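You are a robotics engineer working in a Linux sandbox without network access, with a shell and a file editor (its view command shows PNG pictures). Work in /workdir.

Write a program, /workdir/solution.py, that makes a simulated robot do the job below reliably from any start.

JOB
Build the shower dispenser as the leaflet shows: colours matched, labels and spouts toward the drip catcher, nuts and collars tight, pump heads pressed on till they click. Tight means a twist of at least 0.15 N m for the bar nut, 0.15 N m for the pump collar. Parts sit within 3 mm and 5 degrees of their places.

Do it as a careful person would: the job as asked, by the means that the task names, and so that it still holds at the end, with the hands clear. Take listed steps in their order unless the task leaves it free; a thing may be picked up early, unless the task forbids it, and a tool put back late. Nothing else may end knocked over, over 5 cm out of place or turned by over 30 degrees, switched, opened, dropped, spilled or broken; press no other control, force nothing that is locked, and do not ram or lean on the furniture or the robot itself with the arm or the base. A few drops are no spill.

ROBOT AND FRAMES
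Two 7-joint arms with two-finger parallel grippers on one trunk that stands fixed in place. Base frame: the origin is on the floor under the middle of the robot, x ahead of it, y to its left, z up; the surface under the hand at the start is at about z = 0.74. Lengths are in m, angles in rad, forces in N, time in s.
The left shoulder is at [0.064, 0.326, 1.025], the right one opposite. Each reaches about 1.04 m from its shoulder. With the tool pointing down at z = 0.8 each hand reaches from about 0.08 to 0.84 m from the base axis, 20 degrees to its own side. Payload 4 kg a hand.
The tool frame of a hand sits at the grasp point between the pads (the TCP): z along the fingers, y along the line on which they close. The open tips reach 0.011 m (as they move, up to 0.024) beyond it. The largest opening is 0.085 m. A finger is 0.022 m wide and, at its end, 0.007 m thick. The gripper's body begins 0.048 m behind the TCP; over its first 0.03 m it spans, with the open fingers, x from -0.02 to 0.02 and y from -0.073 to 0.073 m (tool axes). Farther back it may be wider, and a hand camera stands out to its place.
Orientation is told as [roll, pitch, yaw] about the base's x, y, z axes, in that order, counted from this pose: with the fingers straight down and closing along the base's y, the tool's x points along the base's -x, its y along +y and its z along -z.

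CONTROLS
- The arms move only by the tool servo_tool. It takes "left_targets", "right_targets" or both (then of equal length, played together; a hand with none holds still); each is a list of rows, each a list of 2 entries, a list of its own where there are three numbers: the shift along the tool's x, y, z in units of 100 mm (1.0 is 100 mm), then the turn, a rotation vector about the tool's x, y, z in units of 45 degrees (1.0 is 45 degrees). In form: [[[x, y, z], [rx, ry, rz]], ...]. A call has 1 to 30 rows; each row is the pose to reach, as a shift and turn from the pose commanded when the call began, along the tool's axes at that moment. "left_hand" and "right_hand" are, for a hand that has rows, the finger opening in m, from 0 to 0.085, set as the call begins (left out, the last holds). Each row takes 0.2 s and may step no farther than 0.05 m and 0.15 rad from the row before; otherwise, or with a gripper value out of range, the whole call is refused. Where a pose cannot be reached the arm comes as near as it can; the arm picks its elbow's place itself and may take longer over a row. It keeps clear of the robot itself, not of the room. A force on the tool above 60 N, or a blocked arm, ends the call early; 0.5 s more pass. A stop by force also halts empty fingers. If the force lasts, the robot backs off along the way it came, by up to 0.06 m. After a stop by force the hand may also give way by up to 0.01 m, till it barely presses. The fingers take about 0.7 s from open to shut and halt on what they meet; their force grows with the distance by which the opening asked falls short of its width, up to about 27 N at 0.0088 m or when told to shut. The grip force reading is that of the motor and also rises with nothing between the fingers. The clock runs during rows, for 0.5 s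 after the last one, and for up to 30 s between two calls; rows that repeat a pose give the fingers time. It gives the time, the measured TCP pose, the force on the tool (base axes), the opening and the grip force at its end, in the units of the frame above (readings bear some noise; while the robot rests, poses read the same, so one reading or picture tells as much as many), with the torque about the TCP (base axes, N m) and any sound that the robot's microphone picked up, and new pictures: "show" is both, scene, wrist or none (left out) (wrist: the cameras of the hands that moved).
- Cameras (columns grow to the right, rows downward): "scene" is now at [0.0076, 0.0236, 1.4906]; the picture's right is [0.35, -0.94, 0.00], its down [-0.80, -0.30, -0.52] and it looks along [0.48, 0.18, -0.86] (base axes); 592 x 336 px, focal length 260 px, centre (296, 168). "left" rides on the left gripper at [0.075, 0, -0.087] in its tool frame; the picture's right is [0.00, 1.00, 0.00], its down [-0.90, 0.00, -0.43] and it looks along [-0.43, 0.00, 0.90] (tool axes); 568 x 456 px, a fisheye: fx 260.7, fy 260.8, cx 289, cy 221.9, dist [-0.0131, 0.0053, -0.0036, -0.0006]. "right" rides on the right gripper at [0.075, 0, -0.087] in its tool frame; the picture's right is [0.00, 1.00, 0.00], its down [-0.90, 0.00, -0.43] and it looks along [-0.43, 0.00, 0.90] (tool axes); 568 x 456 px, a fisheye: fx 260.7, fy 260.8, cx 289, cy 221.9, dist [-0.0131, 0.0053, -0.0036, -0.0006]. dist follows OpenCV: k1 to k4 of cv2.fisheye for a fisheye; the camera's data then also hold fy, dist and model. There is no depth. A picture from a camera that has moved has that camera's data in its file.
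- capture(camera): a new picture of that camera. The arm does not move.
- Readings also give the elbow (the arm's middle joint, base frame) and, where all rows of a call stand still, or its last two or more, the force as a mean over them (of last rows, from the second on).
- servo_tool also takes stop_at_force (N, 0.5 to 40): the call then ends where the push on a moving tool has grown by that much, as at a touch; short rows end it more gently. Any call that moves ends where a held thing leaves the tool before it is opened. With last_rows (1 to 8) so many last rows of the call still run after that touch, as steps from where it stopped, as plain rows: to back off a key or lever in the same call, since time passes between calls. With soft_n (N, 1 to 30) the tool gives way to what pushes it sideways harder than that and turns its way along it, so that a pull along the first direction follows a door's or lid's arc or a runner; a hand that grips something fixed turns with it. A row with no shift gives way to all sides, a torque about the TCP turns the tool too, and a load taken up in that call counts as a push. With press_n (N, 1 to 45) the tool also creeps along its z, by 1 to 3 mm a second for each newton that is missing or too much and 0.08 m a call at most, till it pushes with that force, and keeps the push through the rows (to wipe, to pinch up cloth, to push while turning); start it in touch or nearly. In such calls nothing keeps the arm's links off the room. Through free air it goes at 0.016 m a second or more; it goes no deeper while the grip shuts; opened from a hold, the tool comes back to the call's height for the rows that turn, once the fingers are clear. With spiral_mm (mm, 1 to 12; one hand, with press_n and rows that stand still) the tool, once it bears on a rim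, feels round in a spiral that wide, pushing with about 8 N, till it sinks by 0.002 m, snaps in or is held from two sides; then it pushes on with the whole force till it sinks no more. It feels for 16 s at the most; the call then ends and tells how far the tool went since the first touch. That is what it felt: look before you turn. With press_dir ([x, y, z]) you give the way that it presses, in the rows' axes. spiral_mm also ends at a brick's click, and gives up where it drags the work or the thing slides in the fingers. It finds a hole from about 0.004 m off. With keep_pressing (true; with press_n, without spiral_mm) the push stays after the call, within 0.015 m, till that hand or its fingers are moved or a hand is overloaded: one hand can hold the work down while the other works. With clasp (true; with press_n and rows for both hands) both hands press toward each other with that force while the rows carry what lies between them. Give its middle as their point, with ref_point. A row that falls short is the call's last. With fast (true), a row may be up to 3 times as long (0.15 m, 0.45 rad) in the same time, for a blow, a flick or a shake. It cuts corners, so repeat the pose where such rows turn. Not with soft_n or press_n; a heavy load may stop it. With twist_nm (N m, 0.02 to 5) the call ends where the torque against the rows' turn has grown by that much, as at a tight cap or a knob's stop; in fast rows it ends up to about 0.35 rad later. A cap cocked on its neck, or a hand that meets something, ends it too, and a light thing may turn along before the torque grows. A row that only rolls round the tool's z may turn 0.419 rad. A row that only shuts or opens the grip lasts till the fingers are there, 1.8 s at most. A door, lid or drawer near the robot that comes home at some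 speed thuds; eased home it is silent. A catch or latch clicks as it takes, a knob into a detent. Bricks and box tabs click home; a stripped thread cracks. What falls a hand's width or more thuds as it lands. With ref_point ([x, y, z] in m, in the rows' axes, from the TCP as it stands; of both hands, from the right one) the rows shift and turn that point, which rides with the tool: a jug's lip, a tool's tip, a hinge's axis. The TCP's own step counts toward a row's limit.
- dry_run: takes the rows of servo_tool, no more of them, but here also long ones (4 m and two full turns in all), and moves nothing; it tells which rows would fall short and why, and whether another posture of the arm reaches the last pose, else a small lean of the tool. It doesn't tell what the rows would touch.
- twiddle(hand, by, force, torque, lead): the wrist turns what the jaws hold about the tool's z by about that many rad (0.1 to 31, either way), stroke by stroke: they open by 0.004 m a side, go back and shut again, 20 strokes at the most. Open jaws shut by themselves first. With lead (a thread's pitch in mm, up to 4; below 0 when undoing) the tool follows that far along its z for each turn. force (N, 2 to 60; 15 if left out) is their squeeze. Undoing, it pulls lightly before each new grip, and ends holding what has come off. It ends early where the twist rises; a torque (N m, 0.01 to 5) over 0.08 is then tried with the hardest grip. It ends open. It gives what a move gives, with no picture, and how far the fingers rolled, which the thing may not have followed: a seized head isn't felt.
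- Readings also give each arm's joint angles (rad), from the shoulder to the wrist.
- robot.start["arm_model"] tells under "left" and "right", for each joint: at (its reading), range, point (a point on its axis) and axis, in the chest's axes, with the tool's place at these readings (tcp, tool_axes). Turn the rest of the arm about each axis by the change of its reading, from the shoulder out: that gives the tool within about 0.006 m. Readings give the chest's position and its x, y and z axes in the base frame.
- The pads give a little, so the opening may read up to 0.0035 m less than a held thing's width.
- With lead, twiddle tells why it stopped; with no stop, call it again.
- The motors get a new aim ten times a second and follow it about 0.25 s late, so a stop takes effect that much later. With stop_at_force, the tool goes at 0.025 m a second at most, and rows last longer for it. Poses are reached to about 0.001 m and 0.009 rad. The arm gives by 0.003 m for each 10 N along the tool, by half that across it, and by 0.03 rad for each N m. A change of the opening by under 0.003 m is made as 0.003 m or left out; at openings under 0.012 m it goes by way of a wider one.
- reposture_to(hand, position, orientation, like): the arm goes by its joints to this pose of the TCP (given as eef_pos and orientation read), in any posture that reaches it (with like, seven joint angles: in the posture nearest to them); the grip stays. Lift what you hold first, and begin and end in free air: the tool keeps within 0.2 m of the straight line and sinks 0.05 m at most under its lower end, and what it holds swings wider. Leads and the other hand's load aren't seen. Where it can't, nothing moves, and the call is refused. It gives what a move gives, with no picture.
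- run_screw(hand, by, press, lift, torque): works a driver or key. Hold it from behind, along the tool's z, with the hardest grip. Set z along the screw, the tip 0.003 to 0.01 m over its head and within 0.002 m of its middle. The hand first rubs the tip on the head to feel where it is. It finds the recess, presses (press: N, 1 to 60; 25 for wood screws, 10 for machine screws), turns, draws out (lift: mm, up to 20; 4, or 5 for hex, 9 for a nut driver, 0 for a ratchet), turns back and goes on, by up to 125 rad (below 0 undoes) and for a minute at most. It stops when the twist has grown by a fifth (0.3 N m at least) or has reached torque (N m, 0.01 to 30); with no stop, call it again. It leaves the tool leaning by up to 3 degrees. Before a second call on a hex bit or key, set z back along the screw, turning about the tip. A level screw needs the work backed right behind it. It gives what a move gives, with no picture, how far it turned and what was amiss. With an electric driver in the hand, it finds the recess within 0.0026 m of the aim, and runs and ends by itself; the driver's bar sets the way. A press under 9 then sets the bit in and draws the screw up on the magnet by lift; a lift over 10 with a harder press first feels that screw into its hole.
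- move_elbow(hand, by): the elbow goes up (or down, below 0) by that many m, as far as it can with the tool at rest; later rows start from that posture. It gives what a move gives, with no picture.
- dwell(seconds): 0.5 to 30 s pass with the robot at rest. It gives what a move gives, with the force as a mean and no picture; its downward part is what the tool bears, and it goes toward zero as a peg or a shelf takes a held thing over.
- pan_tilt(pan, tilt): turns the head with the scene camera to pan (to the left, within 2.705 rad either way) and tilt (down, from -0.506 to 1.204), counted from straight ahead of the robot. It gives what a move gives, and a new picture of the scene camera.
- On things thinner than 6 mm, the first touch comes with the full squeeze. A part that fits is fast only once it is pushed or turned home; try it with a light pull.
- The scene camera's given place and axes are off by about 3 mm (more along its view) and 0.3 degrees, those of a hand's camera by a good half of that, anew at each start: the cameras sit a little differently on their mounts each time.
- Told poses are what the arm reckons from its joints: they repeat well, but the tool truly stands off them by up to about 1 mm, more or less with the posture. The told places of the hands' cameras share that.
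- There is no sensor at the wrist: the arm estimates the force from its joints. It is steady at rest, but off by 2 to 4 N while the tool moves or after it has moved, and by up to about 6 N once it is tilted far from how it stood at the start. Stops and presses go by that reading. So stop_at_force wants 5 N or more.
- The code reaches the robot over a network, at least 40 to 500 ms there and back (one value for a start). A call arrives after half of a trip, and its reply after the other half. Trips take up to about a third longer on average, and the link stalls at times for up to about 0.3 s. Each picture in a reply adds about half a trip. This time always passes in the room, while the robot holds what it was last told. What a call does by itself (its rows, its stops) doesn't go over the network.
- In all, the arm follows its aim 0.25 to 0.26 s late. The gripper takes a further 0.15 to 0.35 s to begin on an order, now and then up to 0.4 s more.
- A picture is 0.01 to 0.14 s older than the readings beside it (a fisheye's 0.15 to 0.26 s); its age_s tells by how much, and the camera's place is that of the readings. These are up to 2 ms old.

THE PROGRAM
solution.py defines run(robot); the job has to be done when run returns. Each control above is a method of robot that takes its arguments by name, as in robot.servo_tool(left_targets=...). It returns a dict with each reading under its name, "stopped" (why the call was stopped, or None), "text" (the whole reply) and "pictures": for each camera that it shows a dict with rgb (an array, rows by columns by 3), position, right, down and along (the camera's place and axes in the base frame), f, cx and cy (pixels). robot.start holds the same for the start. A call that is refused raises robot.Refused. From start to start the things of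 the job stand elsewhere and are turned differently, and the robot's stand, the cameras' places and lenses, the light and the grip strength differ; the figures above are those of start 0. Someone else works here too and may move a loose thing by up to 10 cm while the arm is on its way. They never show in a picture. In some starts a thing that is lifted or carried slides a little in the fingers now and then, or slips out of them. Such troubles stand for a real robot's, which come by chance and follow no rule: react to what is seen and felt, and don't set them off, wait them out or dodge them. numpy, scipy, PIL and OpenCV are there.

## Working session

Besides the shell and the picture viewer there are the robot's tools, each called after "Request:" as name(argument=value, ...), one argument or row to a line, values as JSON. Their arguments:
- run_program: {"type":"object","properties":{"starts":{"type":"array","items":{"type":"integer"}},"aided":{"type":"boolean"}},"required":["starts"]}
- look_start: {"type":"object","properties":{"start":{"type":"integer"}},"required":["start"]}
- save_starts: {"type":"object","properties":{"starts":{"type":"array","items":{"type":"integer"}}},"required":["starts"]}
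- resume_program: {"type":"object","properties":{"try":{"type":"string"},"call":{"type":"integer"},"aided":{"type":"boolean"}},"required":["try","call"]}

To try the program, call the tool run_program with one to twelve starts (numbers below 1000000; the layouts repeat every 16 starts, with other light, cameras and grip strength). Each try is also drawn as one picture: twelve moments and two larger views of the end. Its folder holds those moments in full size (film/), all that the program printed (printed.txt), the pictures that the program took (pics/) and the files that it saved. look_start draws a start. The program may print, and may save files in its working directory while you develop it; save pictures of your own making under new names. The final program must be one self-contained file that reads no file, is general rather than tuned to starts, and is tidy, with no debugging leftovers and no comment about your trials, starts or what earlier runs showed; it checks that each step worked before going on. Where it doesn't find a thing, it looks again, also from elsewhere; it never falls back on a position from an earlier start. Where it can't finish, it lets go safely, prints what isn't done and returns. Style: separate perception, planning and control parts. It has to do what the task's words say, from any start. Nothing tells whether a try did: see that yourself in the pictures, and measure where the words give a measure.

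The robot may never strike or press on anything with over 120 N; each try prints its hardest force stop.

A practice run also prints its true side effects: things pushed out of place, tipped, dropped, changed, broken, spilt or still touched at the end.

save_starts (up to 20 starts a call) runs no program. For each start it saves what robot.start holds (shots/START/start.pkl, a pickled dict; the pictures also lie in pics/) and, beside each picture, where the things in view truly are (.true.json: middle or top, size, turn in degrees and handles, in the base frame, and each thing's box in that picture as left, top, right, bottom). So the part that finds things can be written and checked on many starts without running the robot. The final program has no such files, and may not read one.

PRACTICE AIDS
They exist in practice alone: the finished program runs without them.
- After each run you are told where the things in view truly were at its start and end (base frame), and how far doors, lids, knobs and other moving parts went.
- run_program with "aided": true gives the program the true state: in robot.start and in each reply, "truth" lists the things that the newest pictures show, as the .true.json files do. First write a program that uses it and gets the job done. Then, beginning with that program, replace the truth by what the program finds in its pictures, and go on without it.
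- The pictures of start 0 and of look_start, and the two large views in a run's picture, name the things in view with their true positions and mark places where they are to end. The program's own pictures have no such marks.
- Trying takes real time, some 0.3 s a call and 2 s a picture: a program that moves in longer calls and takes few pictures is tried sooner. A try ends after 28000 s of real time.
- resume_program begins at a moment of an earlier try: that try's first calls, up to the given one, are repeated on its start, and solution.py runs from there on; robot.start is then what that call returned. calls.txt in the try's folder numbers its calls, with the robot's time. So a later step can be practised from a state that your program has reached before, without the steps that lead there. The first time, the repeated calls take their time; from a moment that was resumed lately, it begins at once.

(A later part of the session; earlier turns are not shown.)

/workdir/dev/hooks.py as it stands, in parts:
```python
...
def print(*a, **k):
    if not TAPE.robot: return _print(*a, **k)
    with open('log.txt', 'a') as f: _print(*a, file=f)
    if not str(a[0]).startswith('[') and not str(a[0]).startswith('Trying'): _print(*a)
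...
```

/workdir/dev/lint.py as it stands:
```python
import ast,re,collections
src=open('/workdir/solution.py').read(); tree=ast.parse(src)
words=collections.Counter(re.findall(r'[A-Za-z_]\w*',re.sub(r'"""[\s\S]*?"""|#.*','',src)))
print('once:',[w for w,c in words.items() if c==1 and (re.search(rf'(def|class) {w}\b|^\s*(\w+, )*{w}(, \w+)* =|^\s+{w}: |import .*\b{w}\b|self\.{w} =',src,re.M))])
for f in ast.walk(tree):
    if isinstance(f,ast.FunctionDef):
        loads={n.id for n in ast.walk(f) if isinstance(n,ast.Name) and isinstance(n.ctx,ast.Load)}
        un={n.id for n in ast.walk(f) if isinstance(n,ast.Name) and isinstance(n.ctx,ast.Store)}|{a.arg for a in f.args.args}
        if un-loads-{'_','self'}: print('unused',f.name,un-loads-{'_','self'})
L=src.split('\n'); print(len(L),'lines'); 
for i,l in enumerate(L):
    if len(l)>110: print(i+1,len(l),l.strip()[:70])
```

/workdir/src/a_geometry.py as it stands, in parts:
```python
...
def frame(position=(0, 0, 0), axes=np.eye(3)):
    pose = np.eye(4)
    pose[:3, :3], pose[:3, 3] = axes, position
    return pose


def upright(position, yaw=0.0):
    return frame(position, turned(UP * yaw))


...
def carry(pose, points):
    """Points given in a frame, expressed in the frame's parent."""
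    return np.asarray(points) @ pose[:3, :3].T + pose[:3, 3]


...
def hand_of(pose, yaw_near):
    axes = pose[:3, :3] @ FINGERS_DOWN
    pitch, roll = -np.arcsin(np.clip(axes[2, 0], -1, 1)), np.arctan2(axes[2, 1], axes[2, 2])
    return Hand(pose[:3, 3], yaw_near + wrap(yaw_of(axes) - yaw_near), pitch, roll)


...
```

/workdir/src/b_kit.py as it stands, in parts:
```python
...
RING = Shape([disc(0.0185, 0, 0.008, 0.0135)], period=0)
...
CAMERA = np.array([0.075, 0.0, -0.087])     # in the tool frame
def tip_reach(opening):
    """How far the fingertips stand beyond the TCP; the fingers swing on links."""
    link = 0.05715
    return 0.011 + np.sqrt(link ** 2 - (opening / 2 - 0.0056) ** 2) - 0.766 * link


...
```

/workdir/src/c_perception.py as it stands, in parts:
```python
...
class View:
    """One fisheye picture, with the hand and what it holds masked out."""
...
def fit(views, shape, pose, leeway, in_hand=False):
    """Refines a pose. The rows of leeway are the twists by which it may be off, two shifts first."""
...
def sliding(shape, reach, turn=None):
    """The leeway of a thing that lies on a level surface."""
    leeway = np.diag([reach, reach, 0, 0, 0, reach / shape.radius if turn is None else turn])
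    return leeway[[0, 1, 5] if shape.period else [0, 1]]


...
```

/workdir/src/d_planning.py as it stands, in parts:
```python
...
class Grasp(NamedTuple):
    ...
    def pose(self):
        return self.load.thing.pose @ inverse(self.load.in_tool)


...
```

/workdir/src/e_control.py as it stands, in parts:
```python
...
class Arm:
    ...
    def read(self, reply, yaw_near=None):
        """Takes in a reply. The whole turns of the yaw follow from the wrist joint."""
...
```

Request:
run_program(
  starts=[203,205],
)

```text
start 203: the program ran to its end; ended at 1794 s after 419 calls; force stops 0; side effects: none; picture: runs/041_start203/film.png
truly, at the start (base frame, m): dispenser stand middle [0.547, 0.277, 0.804], turned 12.0 degrees; drip catcher middle [0.516, 0.584, 0.753], turned -83.0 degrees; locking bar middle [0.442, 0.557, 0.76], turned -87.0 degrees; shampoo flask middle [0.61, 0.48, 0.808], turned -87.0 degrees; marker ring middle [0.427, -0.02, 0.748], turned -90.0 degrees; pump core middle [0.645, 0.02, 0.812], turned -90.0 degrees; conditioner flask middle [0.602, 0.65, 0.808], turned -87.0 degrees; marker ring middle [0.427, -0.085, 0.748], turned -90.0 degrees; pump core middle [0.645, -0.05, 0.812], turned -90.0 degrees; shower gel flask middle [0.606, 0.565, 0.808], turned -87.0 degrees; marker ring middle [0.427, 0.045, 0.748], turned -90.0 degrees; pump core middle [0.645, -0.12, 0.812], turned -90.0 degrees; bar nut middle [0.427, -0.148, 0.75], turned -90.0 degrees; bar nut middle [0.492, -0.148, 0.75], turned -90.0 degrees; pump collar middle [0.492, 0.045, 0.753], turned -90.0 degrees; pump head middle [0.56, 0.012, 0.755], turned -90.0 degrees
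truly, at the end (base frame, m): dispenser stand middle [0.547, 0.277, 0.804], turned 13.0 degrees; drip catcher middle [0.556, 0.242, 0.761], turned -167.0 degrees; locking bar middle [0.542, 0.303, 0.853], turned -167.0 degrees; shampoo flask middle [0.471, 0.287, 0.816], turned 13.0 degrees; marker ring middle [0.472, 0.287, 0.861], turned -46.0 degrees; pump core middle [0.471, 0.288, 0.844], turned -62.0 degrees; conditioner flask middle [0.541, 0.303, 0.816], turned 14.0 degrees; marker ring middle [0.542, 0.303, 0.861], turned -79.0 degrees; pump core middle [0.541, 0.303, 0.844], turned -60.0 degrees; shower gel flask middle [0.612, 0.319, 0.816], turned 14.0 degrees; marker ring middle [0.611, 0.319, 0.861], turned -2.0 degrees; pump core middle [0.612, 0.319, 0.844], turned -46.0 degrees; bar nut middle [0.422, 0.277, 0.863], turned -21.0 degrees; bar nut middle [0.66, 0.33, 0.863], turned -22.0 degrees; pump collar middle [0.471, 0.287, 0.876], turned -60.0 degrees; pump head middle [0.476, 0.269, 0.909], turned 13.0 degrees

start 205: the program ran to its end; ended at 1917 s after 529 calls; force stops 0; side effects: none; picture: runs/041_start205/film.png
truly, at the start (base frame, m): dispenser stand middle [0.453, 0.206, 0.804], turned 87.0 degrees; drip catcher middle [0.415, 0.52, 0.753], turned -90.0 degrees; locking bar middle [0.34, 0.52, 0.76], turned -90.0 degrees; shampoo flask middle [0.505, 0.435, 0.808], turned -90.0 degrees; marker ring middle [0.327, -0.07, 0.748], turned -90.0 degrees; pump core middle [0.545, -0.03, 0.812], turned -90.0 degrees; conditioner flask middle [0.505, 0.605, 0.808], turned -90.0 degrees; marker ring middle [0.327, -0.135, 0.748], turned -90.0 degrees; pump core middle [0.545, -0.1, 0.812], turned -90.0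 degrees; shower gel flask middle [0.505, 0.52, 0.808], turned -90.0 degrees; marker ring middle [0.327, -0.005, 0.748], turned -90.0 degrees; pump core middle [0.545, -0.17, 0.812], turned -90.0 degrees; bar nut middle [0.327, -0.198, 0.75], turned -90.0 degrees; bar nut middle [0.392, -0.198, 0.75], turned -90.0 degrees; pump collar middle [0.392, -0.005, 0.753], turned -90.0 degrees; pump head middle [0.46, -0.038, 0.755], turned -90.0 degrees
truly, at the end (base frame, m): dispenser stand middle [0.453, 0.206, 0.804], turned 87.0 degrees; drip catcher middle [0.488, 0.205, 0.761], turned 87.0 degrees; locking bar middle [0.425, 0.208, 0.853], turned 87.0 degrees; shampoo flask middle [0.422, 0.136, 0.816], turned 87.0 degrees; marker ring middle [0.422, 0.136, 0.861], turned -92.0 degrees; pump core middle [0.422, 0.135, 0.844], turned -91.0 degrees; conditioner flask middle [0.426, 0.208, 0.816], turned 87.0 degrees; marker ring middle [0.426, 0.208, 0.861], turned -77.0 degrees; pump core middle [0.426, 0.207, 0.844], turned -64.0 degrees; shower gel flask middle [0.429, 0.28, 0.816], turned 88.0 degrees; marker ring middle [0.429, 0.28, 0.861], turned -94.0 degrees; pump core middle [0.429, 0.279, 0.844], turned 114.0 degrees; bar nut middle [0.42, 0.085, 0.863], turned -83.0 degrees; bar nut middle [0.431, 0.329, 0.863], turned 0.0 degrees; pump collar middle [0.422, 0.136, 0.876], turned -50.0 degrees; pump head middle [0.449, 0.278, 0.91], turned 87.0 degrees
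```

```bash
cd /workdir; sed -n 1,22p runs/041_start203/log.txt | cut -c1-170; echo; grep -n "Trying\|Stopped\|CRASH" runs/041_start20[35]/log.txt; awk '/Trying/{c=22} c&&c--' runs/041_start205/log.txt | cut -c1-210 | head -90
```

```text
[24 84s] mount [-2.4  1.  -2.9 -4.   1.2  1. ] stand [0.5406 0.3039 0.74  ] 12.4
[24 84s] STEP drip catcher 0 cpu 21
[29 118s]    at [0.5154 0.5869 0.744 ] yaw 97 tilt 0 free z 0.7436 score 0.85
[32 124s]    picked w 0.0340 yaw-mid 1.14 pitch 0.15 roll -0.00 dev [ 0.1  0.4 -0.1]
[37 140s]    seat [0.5539 0.242  0.752 ] guide [0. 0.] score 0.93 stand yaw 12.3
[41 156s]    ~ servo_tool None stopped in row 2 (left hand): it sank and bears again, or is held from two sides; the commanded pose is now the measured one 0.6
[41 156s]    ~spiral [0.0032, 0.0009, -0.0025]
[42 157s]    inserted dev [ 3.8  0.9 -0.3] F [-1.1 -0.5  3.4] pitch 0.18
[45 164s]    measured [ 0.7  0.8 -1.4] [2.  0.6 0.5] score 0.96 seen 1.00
[45 164s]    sits True [ 0.4  1.  -1.4] [2.  0.6 0.4]
[45 164s] STEP orange flask -0.072 cpu 24
[53 189s]    at [0.6096 0.4805 0.744 ] yaw -88 tilt 0 free z 0.7444 score 0.87
[56 198s]    picked w 0.0500 yaw-mid -1.79 pitch 0.00 roll 0.00 dev [0.4 0.  0.2]
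[62 216s]    in hand 0.75 seen 0.62 foot [-0.7  0.  -0.1] [-0.2  0.1  0. ]
[62 216s]    seat [0.4706 0.2884 0.752 ] guide [0.1 0. ] score 0.99 stand yaw 12.4
[64 221s]    inserted dev [ 0.1 -0.2  0.1] F [-0.7  1.   3.7] pitch -0.00
[67 228s]    measured [ 0.5 -0.3  0.5] [0.  0.  0.1] score 0.81 seen 0.89
[67 228s]    sits True [ 0.8 -0.1  0.5] [0. 0. 0.]
[67 228s] STEP green flask 0.0 cpu 26
[73 250s]    at [0.6018 0.6502 0.744 ] yaw -88 tilt 0 free z 0.7439 score 0.80
[76 259s]    picked w 0.0500 yaw-mid -2.06 pitch 0.01 roll 0.00 dev [0.3 0.2 0.3]
[82 277s]    in hand 0.69 seen 0.62 foot [-1.1 -0.2 -0.3] [-0. -0. -0.]

runs/041_start205/log.txt:107:Trying again: the pump core slipped out of the fingers.
runs/041_start205/log.txt:115:Trying again: the pump core was set down for a better grip.
runs/041_start205/log.txt:122:Trying again: the pump core was set down for a better grip.
Trying again: the pump core slipped out of the fingers.
[272 1005s] STEP pump core 0.072 cpu 64
[281 1024s]    fallen? 9 pump core ['[0.483 0.12  0.772] tilt 93 score 0.70 seen 1.24'] []
[291 1063s]    fallen? 4 pump core ['[0.483 0.121 0.772] tilt 94 score 0.66 seen 1.30'] []
[291 1063s]    searched True fallen True tilt 94 cpu 97
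[294 1087s]    grasp cost 25.0 blind False span 0.005 slack 0.020 tcp in thing [-11.  19.  35.]
[297 1093s]    picked w 0.0051 yaw-mid -1.04 pitch 0.26 roll 0.54 dev [ 0.2 -0.1 -0.4]
[303 1112s]    put down at [0.5594 0.6394 0.7575] tilt 90 pitch 0.22 F [0.  1.9 2.2] cpu 102
Trying again: the pump core was set down for a better grip.
[303 1112s] STEP pump core 0.072 cpu 102
[319 1142s]    fallen? 4 pump core ['[0.502 0.608 0.753] tilt 84 score 0.78 seen 1.31'] []
[319 1142s]    searched True fallen True tilt 84 cpu 111
[322 1178s]    grasp cost 21.4 blind False span 0.013 slack 0.020 tcp in thing [ -8.8  15.2 121.8]
[325 1183s]    picked w 0.0136 yaw-mid -0.05 pitch -0.00 roll -0.00 dev [-0.2  0.1 -0.1]
[332 1202s]    put down at [0.5357 0.6631 0.7575] tilt 90 pitch 0.10 F [-0.4  0.  -0.2] cpu 131
Trying again: the pump core was set down for a better grip.
[332 1202s] STEP pump core 0.072 cpu 131
[348 1232s]    fallen? 4 pump core ['[0.505 0.609 0.755] tilt 88 score 0.76 seen 1.37'] []
[348 1232s]    searched True fallen True tilt 90 cpu 141
[354 1261s]    picked w 0.0136 yaw-mid 0.52 pitch 1.00 roll -0.00 dev [-0.1 -0.5  0.2]
[357 1271s]    in hand 0.63 seen 0.71 foot [-11.1  -0.7   5.5] [ 0.1 -5.9 -0.1]
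[357 1271s]    seat [0.4275 0.28   0.78  ] guide [-0.6 -0.6] score 0.73 stand yaw 87.6
[360 1282s]    inserted dev [ 0.6 -0.2  0.1] F [0.9 1.2 5.1] pitch -0.47
[365 1291s]    measured [ 0.1 -0.5 -0.6] [0. 0. 0.] score 0.71 seen 1.00
[365 1291s]    sits True [-0.5 -0.7 -0.6] [0.  0.  0.2]
[365 1291s] STEP collar -0.072 cpu 147
[373 1325s]    at [ 0.3902 -0.0036  0.744 ] yaw 0 tilt 0 free z 0.7442 score 0.93
[376 1330s]    picked w 0.0328 yaw-mid 0.01 pitch 0.00 roll -0.00 dev [-0.3 -0.2  0.3]
[380 1337s]    in hand 0.66 seen 0.89 foot [ 0.6 -1.2  0.1] [ 0. -0. -0.]
[380 1337s]    seat [0.4209 0.1363 0.873 ] guide [-0.2 -0. ] score 0.76 stand yaw 87.3
[382 1343s]    inserted dev [ 0.4 -0.2 -0.4] F [0.5 1.2 4.6] pitch 0.00
[387 1351s]    measured [-0.5 -0.8  0.1] [0. 0. 0.] score 0.70 seen 1.00
[387 1351s]    sits True [-1.  -0.8  6.1] [ 0.   0.  -0.1]
[392 1449s]    ~ twiddle None the twist at the wrist rose to the torque asked for 0.8
[392 1449s]    screwed (18.918999999999997, True) [0.4236 0.1371 0.8958]
[396 1454s]    measured [-0.4  1.2 -0.6] [0. 0. 0.] score 0.71 seen 1.00
[396 1454s] STEP collar 0.0 cpu 155
```

```bash
cd /workdir; cat > /tmp/w7.py <<'E'
exec(open('/workdir/dev/lib.py').read())
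import json
def load(n,w):
    f=f'/workdir/runs/040_start205/pics/{n:03d}_left'; j=json.load(open(f+'.json')); j['rgb']=cv2.imread(f+'.png')[...,::-1].copy()
    A=np.array([j['right'],j['down'],j['along']]).T; B=np.array([[0,1,0],[-0.902,0,-0.4314],[-0.4314,0,0.902]]).T
    R=A@np.linalg.inv(B); u,_,vt=np.linalg.svd(R); R=u@vt; pose=frame(np.array(j['position'])-R@CAMERA,R)
    return View(j,np.zeros(6),pose,w),pose
for n,w in ((253,0.049),(286,0.049),(291,0.049)):
    v,p=load(n,w); h=hand_of(p,3); print(n,h,'tip',carry(p,(0,0,tip_reach(0.037))),'believed top',carry(p,(0,0,tip_reach(0.037)))[2]-0.012)
    for z in (0.740,0.744):
        f=fit([v],RING,upright((0.357,0.218,z)),sliding(RING,0.006)); print('   ',z,f.pose[:3,3],round(f.score,2))
E
dev/py /tmp/w7.py; grep -n "^def true_lie" -A42 src/c_perception.py
```

```text
253 Hand(position=array([ 0.3258, -0.0032,  0.7871]), yaw=np.float64(2.3549888383530133), pitch=np.float64(0.0013251873369328122), roll=np.float64(-0.0010180466395382252)) tip [ 0.3258 -0.0032  0.7642] believed top 0.7522026026840613
    0.74 [0.357 0.218 0.74 ] 0.0
    0.744 [0.357 0.218 0.744] 0.0
286 Hand(position=array([0.2868, 0.2447, 0.9109]), yaw=np.float64(2.780291968603391), pitch=np.float64(-0.0017522118783132492), roll=np.float64(-0.0007836872608979994)) tip [0.2868 0.2448 0.888 ] believed top 0.8760334565363738
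    0.74 [0.3585 0.2165 0.74  ] 0.98
    0.744 [0.3586 0.2163 0.744 ] 0.98
291 Hand(position=array([0.3533, 0.216 , 0.7805]), yaw=np.float64(3.8462212155237356), pitch=np.float64(0.4538150508137312), roll=np.float64(-0.002283979627799274)) tip [0.3609 0.2225 0.7599] believed top 0.7479460418738089
    0.74 [0.3596 0.2173 0.74  ] 0.91
    0.744 [0.36   0.2176 0.744 ] 0.89
561:def true_lie(views, thing, found, relief):
562-    """The pose of a thing that was found as fallen, and whether it is fallen indeed. It may be
563-    the other way up, which shows best where it stands, though the plainer top matches more
564-    readily. In doubt, it rests on the floor and lies as it was set down."""
565-    def merit(option):
566-        up = option[0].pose[:3, 2]
567-        as_set_down = 0 if thing.strayed else up @ thing.pose[:3, 2] * (0.15 - 0.1 * abs(up[2]))
568-        return (option[0].score - 0.4) * option[0].seen + as_set_down - 0.03 * up[2]
569-
570-    rescue, solid = thing.kind.rescue, thing.kind.rescue.solid
571-    flipped = fallen_fit(views, thing, found.pose @ frame(2 * solid.middle, turned([np.pi, 0, 0])))[1]
572-    ways, options = sorted((found, flipped), key=lambda way: -way.pose[2, 2]), []
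573-    for way in ways[:1] if rescue.two_faced else ways:
574-        options.append((way._replace(score=way.score - 0.06), True))
575-        options += [(fit(views, solid, pose, sliding(solid, 0.003)), fallen)
576-                    for pose, fallen in rests_near(thing.kind, way.pose, relief)]
577-    best, fallen = max(options, key=merit)
578-    return best.pose, fallen
```

```bash
cd /workdir && dev/build final && python3 dev/lint.py; awk 'length>110' solution.py; wc solution.py; grep -n "truth\|hook\|open(" solution.py | head
```

```text
once: ['numpy', '__post_init__', '__str__']
unused look {'close'}
2366 lines
  2365  13811 117273 solution.py
```

Request:
run_program(
  starts=[212,213,214,215,216,217,218,219,220,221,222,223],
  aided=false,
)

```text
start 212: the program ran to its end; ended at 1768 s after 473 calls; force stops 0; side effects: none; picture: runs/042_start212/film.png
truly, at the start (base frame, m): dispenser stand middle [0.461, 0.215, 0.804], turned -91.0 degrees; drip catcher middle [0.415, 0.52, 0.753], turned -90.0 degrees; locking bar middle [0.34, 0.52, 0.76], turned -90.0 degrees; shampoo flask middle [0.505, 0.435, 0.808], turned -90.0 degrees; marker ring middle [0.328, -0.062, 0.748], turned -87.0 degrees; pump core middle [0.544, -0.011, 0.812], turned -87.0 degrees; conditioner flask middle [0.505, 0.605, 0.808], turned -90.0 degrees; marker ring middle [0.332, -0.127, 0.748], turned -87.0 degrees; pump core middle [0.548, -0.081, 0.812], turned -87.0 degrees; shower gel flask middle [0.505, 0.52, 0.808], turned -90.0 degrees; marker ring middle [0.325, 0.003, 0.748], turned -87.0 degrees; pump core middle [0.551, -0.151, 0.812], turned -87.0 degrees; bar nut middle [0.335, -0.19, 0.75], turned -87.0 degrees; bar nut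 middle [0.4, -0.187, 0.75], turned -87.0 degrees; pump collar middle [0.39, 0.006, 0.753], turned -87.0 degrees; pump head middle [0.459, -0.023, 0.755], turned -87.0 degrees
truly, at the end (base frame, m): dispenser stand middle [0.462, 0.215, 0.804], turned -91.0 degrees; drip catcher middle [0.426, 0.215, 0.761], turned 89.0 degrees; locking bar middle [0.489, 0.215, 0.853], turned -91.0 degrees; shampoo flask middle [0.49, 0.286, 0.816], turned -90.0 degrees; marker ring middle [0.49, 0.287, 0.861], turned -90.0 degrees; pump core middle [0.489, 0.214, 0.844], turned -60.0 degrees; conditioner flask middle [0.489, 0.214, 0.816], turned -90.0 degrees; marker ring middle [0.489, 0.215, 0.861], turned -60.0 degrees; pump core middle [0.49, 0.286, 0.844], turned -43.0 degrees; shower gel flask middle [0.488, 0.142, 0.816], turned -90.0 degrees; marker ring middle [0.488, 0.142, 0.861], turned -103.0 degrees; pump core middle [0.488, 0.142, 0.844], turned -75.0 degrees; bar nut middle [0.49, 0.336, 0.863], turned 28.0 degrees; bar nut middle [0.487, 0.092, 0.863], turned -80.0 degrees; pump collar middle [0.49, 0.286, 0.876], turned -108.0 degrees; pump head middle [0.469, 0.142, 0.91], turned -90.0 degrees
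Trying again: the bar slipped out of the fingers.
Trying again: the pump head isn't where it was.
Trying again: the pump head isn't where it was.
Trying again: the pump head isn't where it was.

start 213: the program ran to its end; ended at 1669 s after 438 calls; force stops 0; side effects: none; picture: runs/042_start213/film.png
truly, at the start (base frame, m): dispenser stand middle [0.463, 0.141, 0.804], turned -153.0 degrees; drip catcher middle [0.468, 0.455, 0.753], turned -90.0 degrees; locking bar middle [0.393, 0.455, 0.76], turned -90.0 degrees; shampoo flask middle [0.559, 0.371, 0.808], turned -90.0 degrees; marker ring middle [0.377, -0.12, 0.748], turned -90.0 degrees; pump core middle [0.595, -0.08, 0.812], turned -90.0 degrees; conditioner flask middle [0.558, 0.541, 0.808], turned -90.0 degrees; marker ring middle [0.377, -0.185, 0.748], turned -90.0 degrees; pump core middle [0.595, -0.15, 0.812], turned -90.0 degrees; shower gel flask middle [0.558, 0.456, 0.808], turned -90.0 degrees; marker ring middle [0.377, -0.055, 0.748], turned -90.0 degrees; pump core middle [0.595, -0.22, 0.812], turned -90.0 degrees; bar nut middle [0.377, -0.248, 0.75], turned -90.0 degrees; bar nut middle [0.442, -0.248, 0.75], turned -90.0 degrees; pump collar middle [0.442, -0.055, 0.753], turned -90.0 degrees; pump head middle [0.51, -0.088, 0.755], turned -90.0 degrees
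truly, at the end (base frame, m): dispenser stand middle [0.463, 0.141, 0.804], turned -154.0 degrees; drip catcher middle [0.446, 0.173, 0.761], turned -153.0 degrees; locking bar middle [0.475, 0.117, 0.853], turned -154.0 degrees; shampoo flask middle [0.539, 0.149, 0.816], turned -153.0 degrees; marker ring middle [0.54, 0.149, 0.861], turned -48.0 degrees; pump core middle [0.539, 0.149, 0.844], turned -63.0 degrees; conditioner flask middle [0.475, 0.117, 0.816], turned -153.0 degrees; marker ring middle [0.475, 0.117, 0.861], turned -94.0 degrees; pump core middle [0.475, 0.117, 0.844], turned -78.0 degrees; shower gel flask middle [0.411, 0.085, 0.816], turned -153.0 degrees; marker ring middle [0.411, 0.085, 0.861], turned 12.0 degrees; pump core middle [0.41, 0.084, 0.844], turned -77.0 degrees; bar nut middle [0.584, 0.171, 0.863], turned -24.0 degrees; bar nut middle [0.366, 0.063, 0.863], turned -54.0 degrees; pump collar middle [0.539, 0.149, 0.876], turned -98.0 degrees; pump head middle [0.531, 0.166, 0.909], turned -154.0 degrees
Trying again: the pump head isn't where it was.

start 214: the program ran to its end; ended at 1776 s after 468 calls; force stops 0; side effects: none; picture: runs/042_start214/film.png
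truly, at the start (base frame, m): dispenser stand middle [0.484, 0.226, 0.804], turned 11.0 degrees; drip catcher middle [0.467, 0.542, 0.753], turned -86.0 degrees; locking bar middle [0.393, 0.537, 0.76], turned -86.0 degrees; shampoo flask middle [0.563, 0.464, 0.808], turned -86.0 degrees; marker ring middle [0.376, -0.073, 0.748], turned -87.0 degrees; pump core middle [0.591, -0.02, 0.812], turned -87.0 degrees; conditioner flask middle [0.551, 0.634, 0.808], turned -86.0 degrees; marker ring middle [0.38, -0.137, 0.748], turned -87.0 degrees; pump core middle [0.595, -0.09, 0.812], turned -87.0 degrees; shower gel flask middle [0.557, 0.549, 0.808], turned -86.0 degrees; marker ring middle [0.372, -0.008, 0.748], turned -87.0 degrees; pump core middle [0.599, -0.16, 0.812], turned -87.0 degrees; bar nut middle [0.383, -0.2, 0.75], turned -87.0 degrees; bar nut middle [0.448, -0.197, 0.75], turned -87.0 degrees; pump collar middle [0.437, -0.004, 0.753], turned -87.0 degrees; pump head middle [0.506, -0.033, 0.755], turned -87.0 degrees
truly, at the end (base frame, m): dispenser stand middle [0.484, 0.226, 0.804], turned 10.0 degrees; drip catcher middle [0.491, 0.191, 0.761], turned -170.0 degrees; locking bar middle [0.479, 0.252, 0.853], turned -170.0 degrees; shampoo flask middle [0.409, 0.239, 0.816], turned 11.0 degrees; marker ring middle [0.409, 0.239, 0.861], turned -59.0 degrees; pump core middle [0.409, 0.24, 0.844], turned -79.0 degrees; conditioner flask middle [0.479, 0.253, 0.816], turned 10.0 degrees; marker ring middle [0.479, 0.253, 0.861], turned -51.0 degrees; pump core middle [0.479, 0.253, 0.844], turned -49.0 degrees; shower gel flask middle [0.551, 0.266, 0.816], turned 10.0 degrees; marker ring middle [0.551, 0.266, 0.861], turned -23.0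 degrees; pump core middle [0.55, 0.265, 0.844], turned -50.0 degrees; bar nut middle [0.599, 0.275, 0.863], turned -30.0 degrees; bar nut middle [0.359, 0.231, 0.863], turned -49.0 degrees; pump collar middle [0.409, 0.239, 0.876], turned -66.0 degrees; pump head middle [0.483, 0.233, 0.909], turned 10.0 degrees
Trying again: the collar slipped out of the fingers.
Trying again: the pump head isn't where it was.

start 215: the program ran to its end; ended at 1671 s after 423 calls; force stops 0; side effects: none; picture: runs/042_start215/film.png
truly, at the start (base frame, m): dispenser stand middle [0.436, 0.308, 0.804], turned -92.0 degrees; drip catcher middle [0.424, 0.651, 0.753], turned -89.0 degrees; locking bar middle [0.349, 0.649, 0.76], turned -89.0 degrees; shampoo flask middle [0.516, 0.568, 0.808], turned -89.0 degrees; marker ring middle [0.327, 0.03, 0.748], turned -90.0 degrees; pump core middle [0.545, 0.07, 0.812], turned -90.0 degrees; conditioner flask middle [0.512, 0.738, 0.808], turned -89.0 degrees; marker ring middle [0.327, -0.035, 0.748], turned -90.0 degrees; pump core middle [0.545, 0.0, 0.812], turned -90.0 degrees; shower gel flask middle [0.514, 0.653, 0.808], turned -89.0 degrees; marker ring middle [0.327, 0.095, 0.748], turned -90.0 degrees; pump core middle [0.545, -0.07, 0.812], turned -90.0 degrees; bar nut middle [0.327, -0.098, 0.75], turned -90.0 degrees; bar nut middle [0.392, -0.098, 0.75], turned -90.0 degrees; pump collar middle [0.392, 0.095, 0.753], turned -90.0 degrees; pump head middle [0.46, 0.062, 0.755], turned -90.0 degrees
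truly, at the end (base frame, m): dispenser stand middle [0.436, 0.308, 0.804], turned -92.0 degrees; drip catcher middle [0.399, 0.31, 0.761], turned 88.0 degrees; locking bar middle [0.462, 0.308, 0.853], turned 88.0 degrees; shampoo flask middle [0.466, 0.379, 0.816], turned -91.0 degrees; marker ring middle [0.465, 0.38, 0.861], turned 11.0 degrees; pump core middle [0.466, 0.379, 0.844], turned -46.0 degrees; conditioner flask middle [0.463, 0.308, 0.816], turned -92.0 degrees; marker ring middle [0.463, 0.308, 0.861], turned -77.0 degrees; pump core middle [0.463, 0.307, 0.844], turned -64.0 degrees; shower gel flask middle [0.46, 0.235, 0.816], turned -91.0 degrees; marker ring middle [0.46, 0.236, 0.861], turned -92.0 degrees; pump core middle [0.461, 0.235, 0.844], turned -61.0 degrees; bar nut middle [0.458, 0.185, 0.863], turned -83.0 degrees; bar nut middle [0.467, 0.429, 0.863], turned 39.0 degrees; pump collar middle [0.466, 0.379, 0.876], turned -80.0 degrees; pump head middle [0.446, 0.38, 0.909], turned -92.0 degrees

start 216: the program ran to its end; ended at 2103 s after 536 calls; force stops 0; side effects: none; picture: runs/042_start216/film.png
truly, at the start (base frame, m): dispenser stand middle [0.394, 0.202, 0.804], turned -169.0 degrees; drip catcher middle [0.367, 0.47, 0.753], turned -89.0 degrees; locking bar middle [0.292, 0.469, 0.76], turned -89.0 degrees; shampoo flask middle [0.459, 0.386, 0.808], turned -89.0 degrees; marker ring middle [0.281, -0.112, 0.748], turned -91.0 degrees; pump core middle [0.5, -0.076, 0.812], turned -91.0 degrees; conditioner flask middle [0.456, 0.556, 0.808], turned -89.0 degrees; marker ring middle [0.28, -0.177, 0.748], turned -91.0 degrees; pump core middle [0.498, -0.146, 0.812], turned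 -91.0 degrees; shower gel flask middle [0.457, 0.471, 0.808], turned -89.0 degrees; marker ring middle [0.282, -0.047, 0.748], turned -91.0 degrees; pump core middle [0.497, -0.216, 0.812], turned -91.0 degrees; bar nut middle [0.279, -0.24, 0.75], turned -91.0 degrees; bar nut middle [0.344, -0.241, 0.75], turned -91.0 degrees; pump collar middle [0.347, -0.048, 0.753], turned -91.0 degrees; pump head middle [0.414, -0.082, 0.755], turned -91.0 degrees
truly, at the end (base frame, m): dispenser stand middle [0.393, 0.203, 0.804], turned -169.0 degrees; drip catcher middle [0.387, 0.239, 0.761], turned -169.0 degrees; locking bar middle [0.399, 0.177, 0.853], turned -169.0 degrees; shampoo flask middle [0.47, 0.19, 0.816], turned -169.0 degrees; marker ring middle [0.469, 0.19, 0.861], turned -50.0 degrees; pump core middle [0.47, 0.19, 0.844], turned -64.0 degrees; conditioner flask middle [0.399, 0.177, 0.816], turned -169.0 degrees; marker ring middle [0.399, 0.177, 0.861], turned -50.0 degrees; pump core middle [0.399, 0.176, 0.844], turned -64.0 degrees; shower gel flask middle [0.328, 0.163, 0.816], turned -170.0 degrees; marker ring middle [0.328, 0.163, 0.861], turned -48.0 degrees; pump core middle [0.328, 0.162, 0.844], turned -17.0 degrees; bar nut middle [0.518, 0.199, 0.863], turned 3.0 degrees; bar nut middle [0.279, 0.153, 0.863], turned -52.0 degrees; pump collar middle [0.47, 0.19, 0.876], turned -46.0 degrees; pump head middle [0.466, 0.209, 0.909], turned -169.0 degrees
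Trying again: the nut slipped out of the fingers.
Trying again: the pump head slipped out of the fingers.
Trying again: the fingers were held up beside the pump head.
Trying again: the pump head was set down for a better grip.

start 217: the program ran to its end; ended at 1617 s after 431 calls; force stops 0; side effects: none; picture: runs/042_start217/film.png
truly, at the start (base frame, m): dispenser stand middle [0.448, 0.266, 0.804], turned -128.0 degrees; drip catcher middle [0.415, 0.57, 0.753], turned -90.0 degrees; locking bar middle [0.34, 0.57, 0.76], turned -90.0 degrees; shampoo flask middle [0.505, 0.485, 0.808], turned -90.0 degrees; marker ring middle [0.327, -0.02, 0.748], turned -90.0 degrees; pump core middle [0.545, 0.02, 0.812], turned -90.0 degrees; conditioner flask middle [0.505, 0.655, 0.808], turned -90.0 degrees; marker ring middle [0.327, -0.085, 0.748], turned -90.0 degrees; pump core middle [0.545, -0.05, 0.812], turned -90.0 degrees; shower gel flask middle [0.505, 0.57, 0.808], turned -90.0 degrees; marker ring middle [0.327, 0.045, 0.748], turned -90.0 degrees; pump core middle [0.545, -0.12, 0.812], turned -90.0 degrees; bar nut middle [0.327, -0.148, 0.75], turned -90.0 degrees; bar nut middle [0.392, -0.148, 0.75], turned -90.0 degrees; pump collar middle [0.392, 0.045, 0.753], turned -90.0 degrees; pump head middle [0.46, 0.012, 0.755], turned -90.0 degrees
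truly, at the end (base frame, m): dispenser stand middle [0.448, 0.266, 0.804], turned -128.0 degrees; drip catcher middle [0.419, 0.289, 0.761], turned -128.0 degrees; locking bar middle [0.47, 0.25, 0.853], turned -128.0 degrees; shampoo flask middle [0.513, 0.306, 0.816], turned -128.0 degrees; marker ring middle [0.513, 0.306, 0.861], turned -8.0 degrees; pump core middle [0.514, 0.305, 0.844], turned -68.0 degrees; conditioner flask middle [0.469, 0.249, 0.816], turned -129.0 degrees; marker ring middle [0.469, 0.249, 0.861], turned -69.0 degrees; pump core middle [0.469, 0.249, 0.844], turned -55.0 degrees; shower gel flask middle [0.424, 0.193, 0.816], turned -129.0 degrees; marker ring middle [0.424, 0.193, 0.861], turned -8.0 degrees; pump core middle [0.425, 0.192, 0.844], turned -68.0 degrees; bar nut middle [0.393, 0.153, 0.863], turned 3.0 degrees; bar nut middle [0.544, 0.345, 0.863], turned -27.0 degrees; pump collar middle [0.513, 0.306, 0.876], turned -65.0 degrees; pump head middle [0.498, 0.318, 0.909], turned -129.0 degrees

start 218: the program ran to its end; ended at 1592 s after 424 calls; force stops 0; side effects: none; picture: runs/042_start218/film.png
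truly, at the start (base frame, m): dispenser stand middle [0.451, 0.217, 0.804], turned -20.0 degrees; drip catcher middle [0.415, 0.52, 0.753], turned -90.0 degrees; locking bar middle [0.34, 0.52, 0.76], turned -90.0 degrees; shampoo flask middle [0.505, 0.435, 0.808], turned -90.0 degrees; marker ring middle [0.327, -0.07, 0.748], turned -90.0 degrees; pump core middle [0.545, -0.03, 0.812], turned -90.0 degrees; conditioner flask middle [0.505, 0.605, 0.808], turned -90.0 degrees; marker ring middle [0.327, -0.135, 0.748], turned -90.0 degrees; pump core middle [0.545, -0.1, 0.812], turned -90.0 degrees; shower gel flask middle [0.505, 0.52, 0.808], turned -90.0 degrees; marker ring middle [0.327, -0.005, 0.748], turned -90.0 degrees; pump core middle [0.545, -0.17, 0.812], turned -90.0 degrees; bar nut middle [0.327, -0.198, 0.75], turned -90.0 degrees; bar nut middle [0.392, -0.198, 0.75], turned -90.0 degrees; pump collar middle [0.392, -0.005, 0.753], turned -90.0 degrees; pump head middle [0.46, -0.038, 0.755], turned -90.0 degrees
truly, at the end (base frame, m): dispenser stand middle [0.45, 0.217, 0.804], turned -19.0 degrees; drip catcher middle [0.438, 0.183, 0.761], turned 161.0 degrees; locking bar middle [0.46, 0.242, 0.853], turned 161.0 degrees; shampoo flask middle [0.392, 0.267, 0.816], turned -19.0 degrees; marker ring middle [0.393, 0.267, 0.861], turned -71.0 degrees; pump core middle [0.392, 0.267, 0.844], turned -64.0 degrees; conditioner flask middle [0.46, 0.242, 0.816], turned -18.0 degrees; marker ring middle [0.46, 0.243, 0.861], turned -95.0 degrees; pump core middle [0.46, 0.243, 0.844], turned -63.0 degrees; shower gel flask middle [0.528, 0.219, 0.816], turned -18.0 degrees; marker ring middle [0.528, 0.219, 0.861], turned -36.0 degrees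; pump core middle [0.528, 0.219, 0.844], turned -62.0 degrees; bar nut middle [0.575, 0.202, 0.863], turned -36.0 degrees; bar nut middle [0.344, 0.283, 0.863], turned -55.0 degrees; pump collar middle [0.392, 0.267, 0.876], turned -112.0 degrees; pump head middle [0.385, 0.248, 0.91], turned -19.0 degrees

start 219: the program ran to its end; ended at 1796 s after 487 calls; force stops 0; side effects: none; picture: runs/042_start219/film.png
truly, at the start (base frame, m): dispenser stand middle [0.547, 0.277, 0.804], turned 12.0 degrees; drip catcher middle [0.516, 0.584, 0.753], turned -83.0 degrees; locking bar middle [0.442, 0.557, 0.76], turned -87.0 degrees; shampoo flask middle [0.61, 0.48, 0.808], turned -87.0 degrees; marker ring middle [0.427, -0.02, 0.748], turned -90.0 degrees; pump core middle [0.645, 0.02, 0.812], turned -90.0 degrees; conditioner flask middle [0.602, 0.65, 0.808], turned -87.0 degrees; marker ring middle [0.427, -0.085, 0.748], turned -90.0 degrees; pump core middle [0.645, -0.05, 0.812], turned -90.0 degrees; shower gel flask middle [0.606, 0.565, 0.808], turned -87.0 degrees; marker ring middle [0.427, 0.045, 0.748], turned -90.0 degrees; pump core middle [0.645, -0.12, 0.812], turned -90.0 degrees; bar nut middle [0.427, -0.148, 0.75], turned -90.0 degrees; bar nut middle [0.492, -0.148, 0.75], turned -90.0 degrees; pump collar middle [0.492, 0.045, 0.753], turned -90.0 degrees; pump head middle [0.56, 0.012, 0.755], turned -90.0 degrees
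truly, at the end (base frame, m): dispenser stand middle [0.547, 0.278, 0.804], turned 12.0 degrees; drip catcher middle [0.555, 0.242, 0.761], turned -168.0 degrees; locking bar middle [0.542, 0.303, 0.853], turned -168.0 degrees; shampoo flask middle [0.471, 0.289, 0.816], turned 13.0 degrees; marker ring middle [0.471, 0.289, 0.861], turned 155.0 degrees; pump core middle [0.471, 0.289, 0.844], turned -62.0 degrees; conditioner flask middle [0.541, 0.304, 0.816], turned 12.0 degrees; marker ring middle [0.541, 0.304, 0.861], turned -78.0 degrees; pump core middle [0.541, 0.304, 0.844], turned -65.0 degrees; shower gel flask middle [0.611, 0.319, 0.816], turned 13.0 degrees; marker ring middle [0.611, 0.319, 0.861], turned -33.0 degrees; pump core middle [0.611, 0.319, 0.844], turned -48.0 degrees; bar nut middle [0.422, 0.278, 0.863], turned -55.0 degrees; bar nut middle [0.66, 0.33, 0.863], turned -35.0 degrees; pump collar middle [0.471, 0.289, 0.876], turned -114.0 degrees; pump head middle [0.475, 0.27, 0.909], turned 13.0 degrees
Trying again: the ring slipped out of the fingers.
Trying again: the ring was set down for a better grip.
Trying again: the pump head isn't where it was.

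start 220: the program ran to its end; ended at 1669 s after 443 calls; force stops 0; side effects: none; picture: runs/042_start220/film.png
truly, at the start (base frame, m): dispenser stand middle [0.5, 0.219, 0.804], turned 83.0 degrees; drip catcher middle [0.419, 0.548, 0.753], turned -90.0 degrees; locking bar middle [0.344, 0.548, 0.76], turned -90.0 degrees; shampoo flask middle [0.509, 0.463, 0.808], turned -90.0 degrees; marker ring middle [0.335, -0.054, 0.748], turned -93.0 degrees; pump core middle [0.555, -0.024, 0.812], turned -93.0 degrees; conditioner flask middle [0.509, 0.633, 0.808], turned -90.0 degrees; marker ring middle [0.332, -0.119, 0.748], turned -93.0 degrees; pump core middle [0.551, -0.094, 0.812], turned -93.0 degrees; shower gel flask middle [0.509, 0.548, 0.808], turned -90.0 degrees; marker ring middle [0.338, 0.011, 0.748], turned -93.0 degrees; pump core middle [0.548, -0.164, 0.812], turned -93.0 degrees; bar nut middle [0.329, -0.182, 0.75], turned -93.0 degrees; bar nut middle [0.394, -0.185, 0.75], turned -93.0 degrees; pump collar middle [0.403, 0.008, 0.753], turned -93.0 degrees; pump head middle [0.469, -0.028, 0.755], turned -93.0 degrees
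truly, at the end (base frame, m): dispenser stand middle [0.499, 0.219, 0.804], turned 83.0 degrees; drip catcher middle [0.535, 0.214, 0.761], turned 83.0 degrees; locking bar middle [0.472, 0.222, 0.853], turned 83.0 degrees; shampoo flask middle [0.464, 0.15, 0.816], turned 84.0 degrees; marker ring middle [0.464, 0.15, 0.861], turned -116.0 degrees; pump core middle [0.464, 0.151, 0.844], turned -81.0 degrees; conditioner flask middle [0.473, 0.221, 0.816], turned 83.0 degrees; marker ring middle [0.472, 0.221, 0.861], turned -97.0 degrees; pump core middle [0.473, 0.222, 0.844], turned -68.0 degrees; shower gel flask middle [0.481, 0.293, 0.816], turned 84.0 degrees; marker ring middle [0.481, 0.294, 0.861], turned -99.0 degrees; pump core middle [0.481, 0.293, 0.844], turned -49.0 degrees; bar nut middle [0.487, 0.343, 0.863], turned 15.0 degrees; bar nut middle [0.458, 0.101, 0.863], turned 165.0 degrees; pump collar middle [0.464, 0.15, 0.876], turned -50.0 degrees; pump head middle [0.5, 0.291, 0.91], turned 83.0 degrees
Trying again: the nut isn't where it was.

start 221: the program ran to its end; ended at 1702 s after 447 calls; force stops 0; side effects: none; picture: runs/042_start221/film.png
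truly, at the start (base frame, m): dispenser stand middle [0.453, 0.206, 0.804], turned 87.0 degrees; drip catcher middle [0.415, 0.52, 0.753], turned -90.0 degrees; locking bar middle [0.34, 0.52, 0.76], turned -90.0 degrees; shampoo flask middle [0.505, 0.435, 0.808], turned -90.0 degrees; marker ring middle [0.327, -0.07, 0.748], turned -90.0 degrees; pump core middle [0.545, -0.03, 0.812], turned -90.0 degrees; conditioner flask middle [0.505, 0.605, 0.808], turned -90.0 degrees; marker ring middle [0.327, -0.135, 0.748], turned -90.0 degrees; pump core middle [0.545, -0.1, 0.812], turned -90.0 degrees; shower gel flask middle [0.505, 0.52, 0.808], turned -90.0 degrees; marker ring middle [0.327, -0.005, 0.748], turned -90.0 degrees; pump core middle [0.545, -0.17, 0.812], turned -90.0 degrees; bar nut middle [0.327, -0.198, 0.75], turned -90.0 degrees; bar nut middle [0.392, -0.198, 0.75], turned -90.0 degrees; pump collar middle [0.392, -0.005, 0.753], turned -90.0 degrees; pump head middle [0.46, -0.038, 0.755], turned -90.0 degrees
truly, at the end (base frame, m): dispenser stand middle [0.453, 0.206, 0.804], turned 88.0 degrees; drip catcher middle [0.488, 0.204, 0.761], turned 87.0 degrees; locking bar middle [0.426, 0.207, 0.853], turned 87.0 degrees; shampoo flask middle [0.423, 0.135, 0.816], turned 89.0 degrees; marker ring middle [0.423, 0.136, 0.861], turned -93.0 degrees; pump core middle [0.423, 0.135, 0.844], turned -91.0 degrees; conditioner flask middle [0.426, 0.207, 0.816], turned 87.0 degrees; marker ring middle [0.426, 0.207, 0.861], turned -93.0 degrees; pump core middle [0.427, 0.207, 0.844], turned -63.0 degrees; shower gel flask middle [0.429, 0.279, 0.816], turned 87.0 degrees; marker ring middle [0.429, 0.279, 0.861], turned -4.0 degrees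; pump core middle [0.429, 0.279, 0.844], turned -48.0 degrees; bar nut middle [0.421, 0.085, 0.863], turned -81.0 degrees; bar nut middle [0.431, 0.329, 0.863], turned 39.0 degrees; pump collar middle [0.423, 0.135, 0.876], turned -57.0 degrees; pump head middle [0.449, 0.278, 0.909], turned 87.0 degrees

start 222: the program ran to its end; ended at 1677 s after 438 calls; force stops 0; side effects: none; picture: runs/042_start222/film.png
truly, at the start (base frame, m): dispenser stand middle [0.349, 0.26, 0.804], turned -47.0 degrees; drip catcher middle [0.372, 0.569, 0.753], turned -87.0 degrees; locking bar middle [0.297, 0.566, 0.76], turned -87.0 degrees; shampoo flask middle [0.466, 0.488, 0.808], turned -87.0 degrees; marker ring middle [0.282, -0.013, 0.748], turned -92.0 degrees; pump core middle [0.502, 0.02, 0.812], turned -92.0 degrees; conditioner flask middle [0.458, 0.658, 0.808], turned -87.0 degrees; marker ring middle [0.28, -0.078, 0.748], turned -92.0 degrees; pump core middle [0.499, -0.05, 0.812], turned -92.0 degrees; shower gel flask middle [0.462, 0.573, 0.808], turned -87.0 degrees; marker ring middle [0.285, 0.052, 0.748], turned -92.0 degrees; pump core middle [0.497, -0.12, 0.812], turned -92.0 degrees; bar nut middle [0.278, -0.14, 0.75], turned -92.0 degrees; bar nut middle [0.343, -0.143, 0.75], turned -92.0 degrees; pump collar middle [0.35, 0.05, 0.753], turned -92.0 degrees; pump head middle [0.416, 0.015, 0.755], turned -92.0 degrees
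truly, at the end (base frame, m): dispenser stand middle [0.349, 0.26, 0.804], turned -48.0 degrees; drip catcher middle [0.322, 0.235, 0.761], turned 132.0 degrees; locking bar middle [0.369, 0.278, 0.853], turned 132.0 degrees; shampoo flask middle [0.321, 0.331, 0.816], turned -48.0 degrees; marker ring middle [0.321, 0.332, 0.861], turned -79.0 degrees; pump core middle [0.321, 0.331, 0.844], turned -63.0 degrees; conditioner flask middle [0.369, 0.278, 0.816], turned -48.0 degrees; marker ring middle [0.369, 0.278, 0.861], turned -78.0 degrees; pump core middle [0.417, 0.224, 0.844], turned -63.0 degrees; shower gel flask middle [0.418, 0.225, 0.816], turned -48.0 degrees; marker ring middle [0.419, 0.224, 0.861], turned -76.0 degrees; pump core middle [0.37, 0.278, 0.844], turned -45.0 degrees; bar nut middle [0.451, 0.188, 0.863], turned -90.0 degrees; bar nut middle [0.287, 0.368, 0.863], turned -128.0 degrees; pump collar middle [0.321, 0.331, 0.876], turned -79.0 degrees; pump head middle [0.307, 0.318, 0.909], turned -48.0 degrees
Trying again: the nut isn't where it was.

start 223: the program ran to its end; ended at 1606 s after 422 calls; force stops 0; side effects: none; picture: runs/042_start223/film.png
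truly, at the start (base frame, m): dispenser stand middle [0.516, 0.221, 0.804], turned -165.0 degrees; drip catcher middle [0.515, 0.541, 0.753], turned -87.0 degrees; locking bar middle [0.44, 0.537, 0.76], turned -87.0 degrees; shampoo flask middle [0.609, 0.46, 0.808], turned -87.0 degrees; marker ring middle [0.431, -0.058, 0.748], turned -94.0 degrees; pump core middle [0.651, -0.033, 0.812], turned -94.0 degrees; conditioner flask middle [0.601, 0.63, 0.808], turned -87.0 degrees; marker ring middle [0.426, -0.122, 0.748], turned -94.0 degrees; pump core middle [0.646, -0.103, 0.812], turned -94.0 degrees; shower gel flask middle [0.605, 0.545, 0.808], turned -87.0 degrees; marker ring middle [0.436, 0.007, 0.748], turned -94.0 degrees; pump core middle [0.641, -0.173, 0.812], turned -94.0 degrees; bar nut middle [0.422, -0.185, 0.75], turned -94.0 degrees; bar nut middle [0.487, -0.19, 0.75], turned -94.0 degrees; pump collar middle [0.5, 0.003, 0.753], turned -94.0 degrees; pump head middle [0.566, -0.035, 0.755], turned -94.0 degrees
truly, at the end (base frame, m): dispenser stand middle [0.516, 0.221, 0.804], turned -165.0 degrees; drip catcher middle [0.507, 0.255, 0.761], turned -165.0 degrees; locking bar middle [0.524, 0.194, 0.853], turned -165.0 degrees; shampoo flask middle [0.593, 0.213, 0.816], turned -165.0 degrees; marker ring middle [0.593, 0.213, 0.861], turned -67.0 degrees; pump core middle [0.523, 0.194, 0.844], turned -75.0 degrees; conditioner flask middle [0.523, 0.194, 0.816], turned -164.0 degrees; marker ring middle [0.523, 0.195, 0.861], turned -72.0 degrees; pump core middle [0.594, 0.213, 0.844], turned -74.0 degrees; shower gel flask middle [0.453, 0.176, 0.816], turned -164.0 degrees; marker ring middle [0.453, 0.177, 0.861], turned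 -38.0 degrees; pump core middle [0.454, 0.176, 0.844], turned -74.0 degrees; bar nut middle [0.641, 0.225, 0.863], turned -39.0 degrees; bar nut middle [0.405, 0.164, 0.863], turned -53.0 degrees; pump collar middle [0.593, 0.213, 0.876], turned -95.0 degrees; pump head middle [0.589, 0.232, 0.909], turned -165.0 degrees
```

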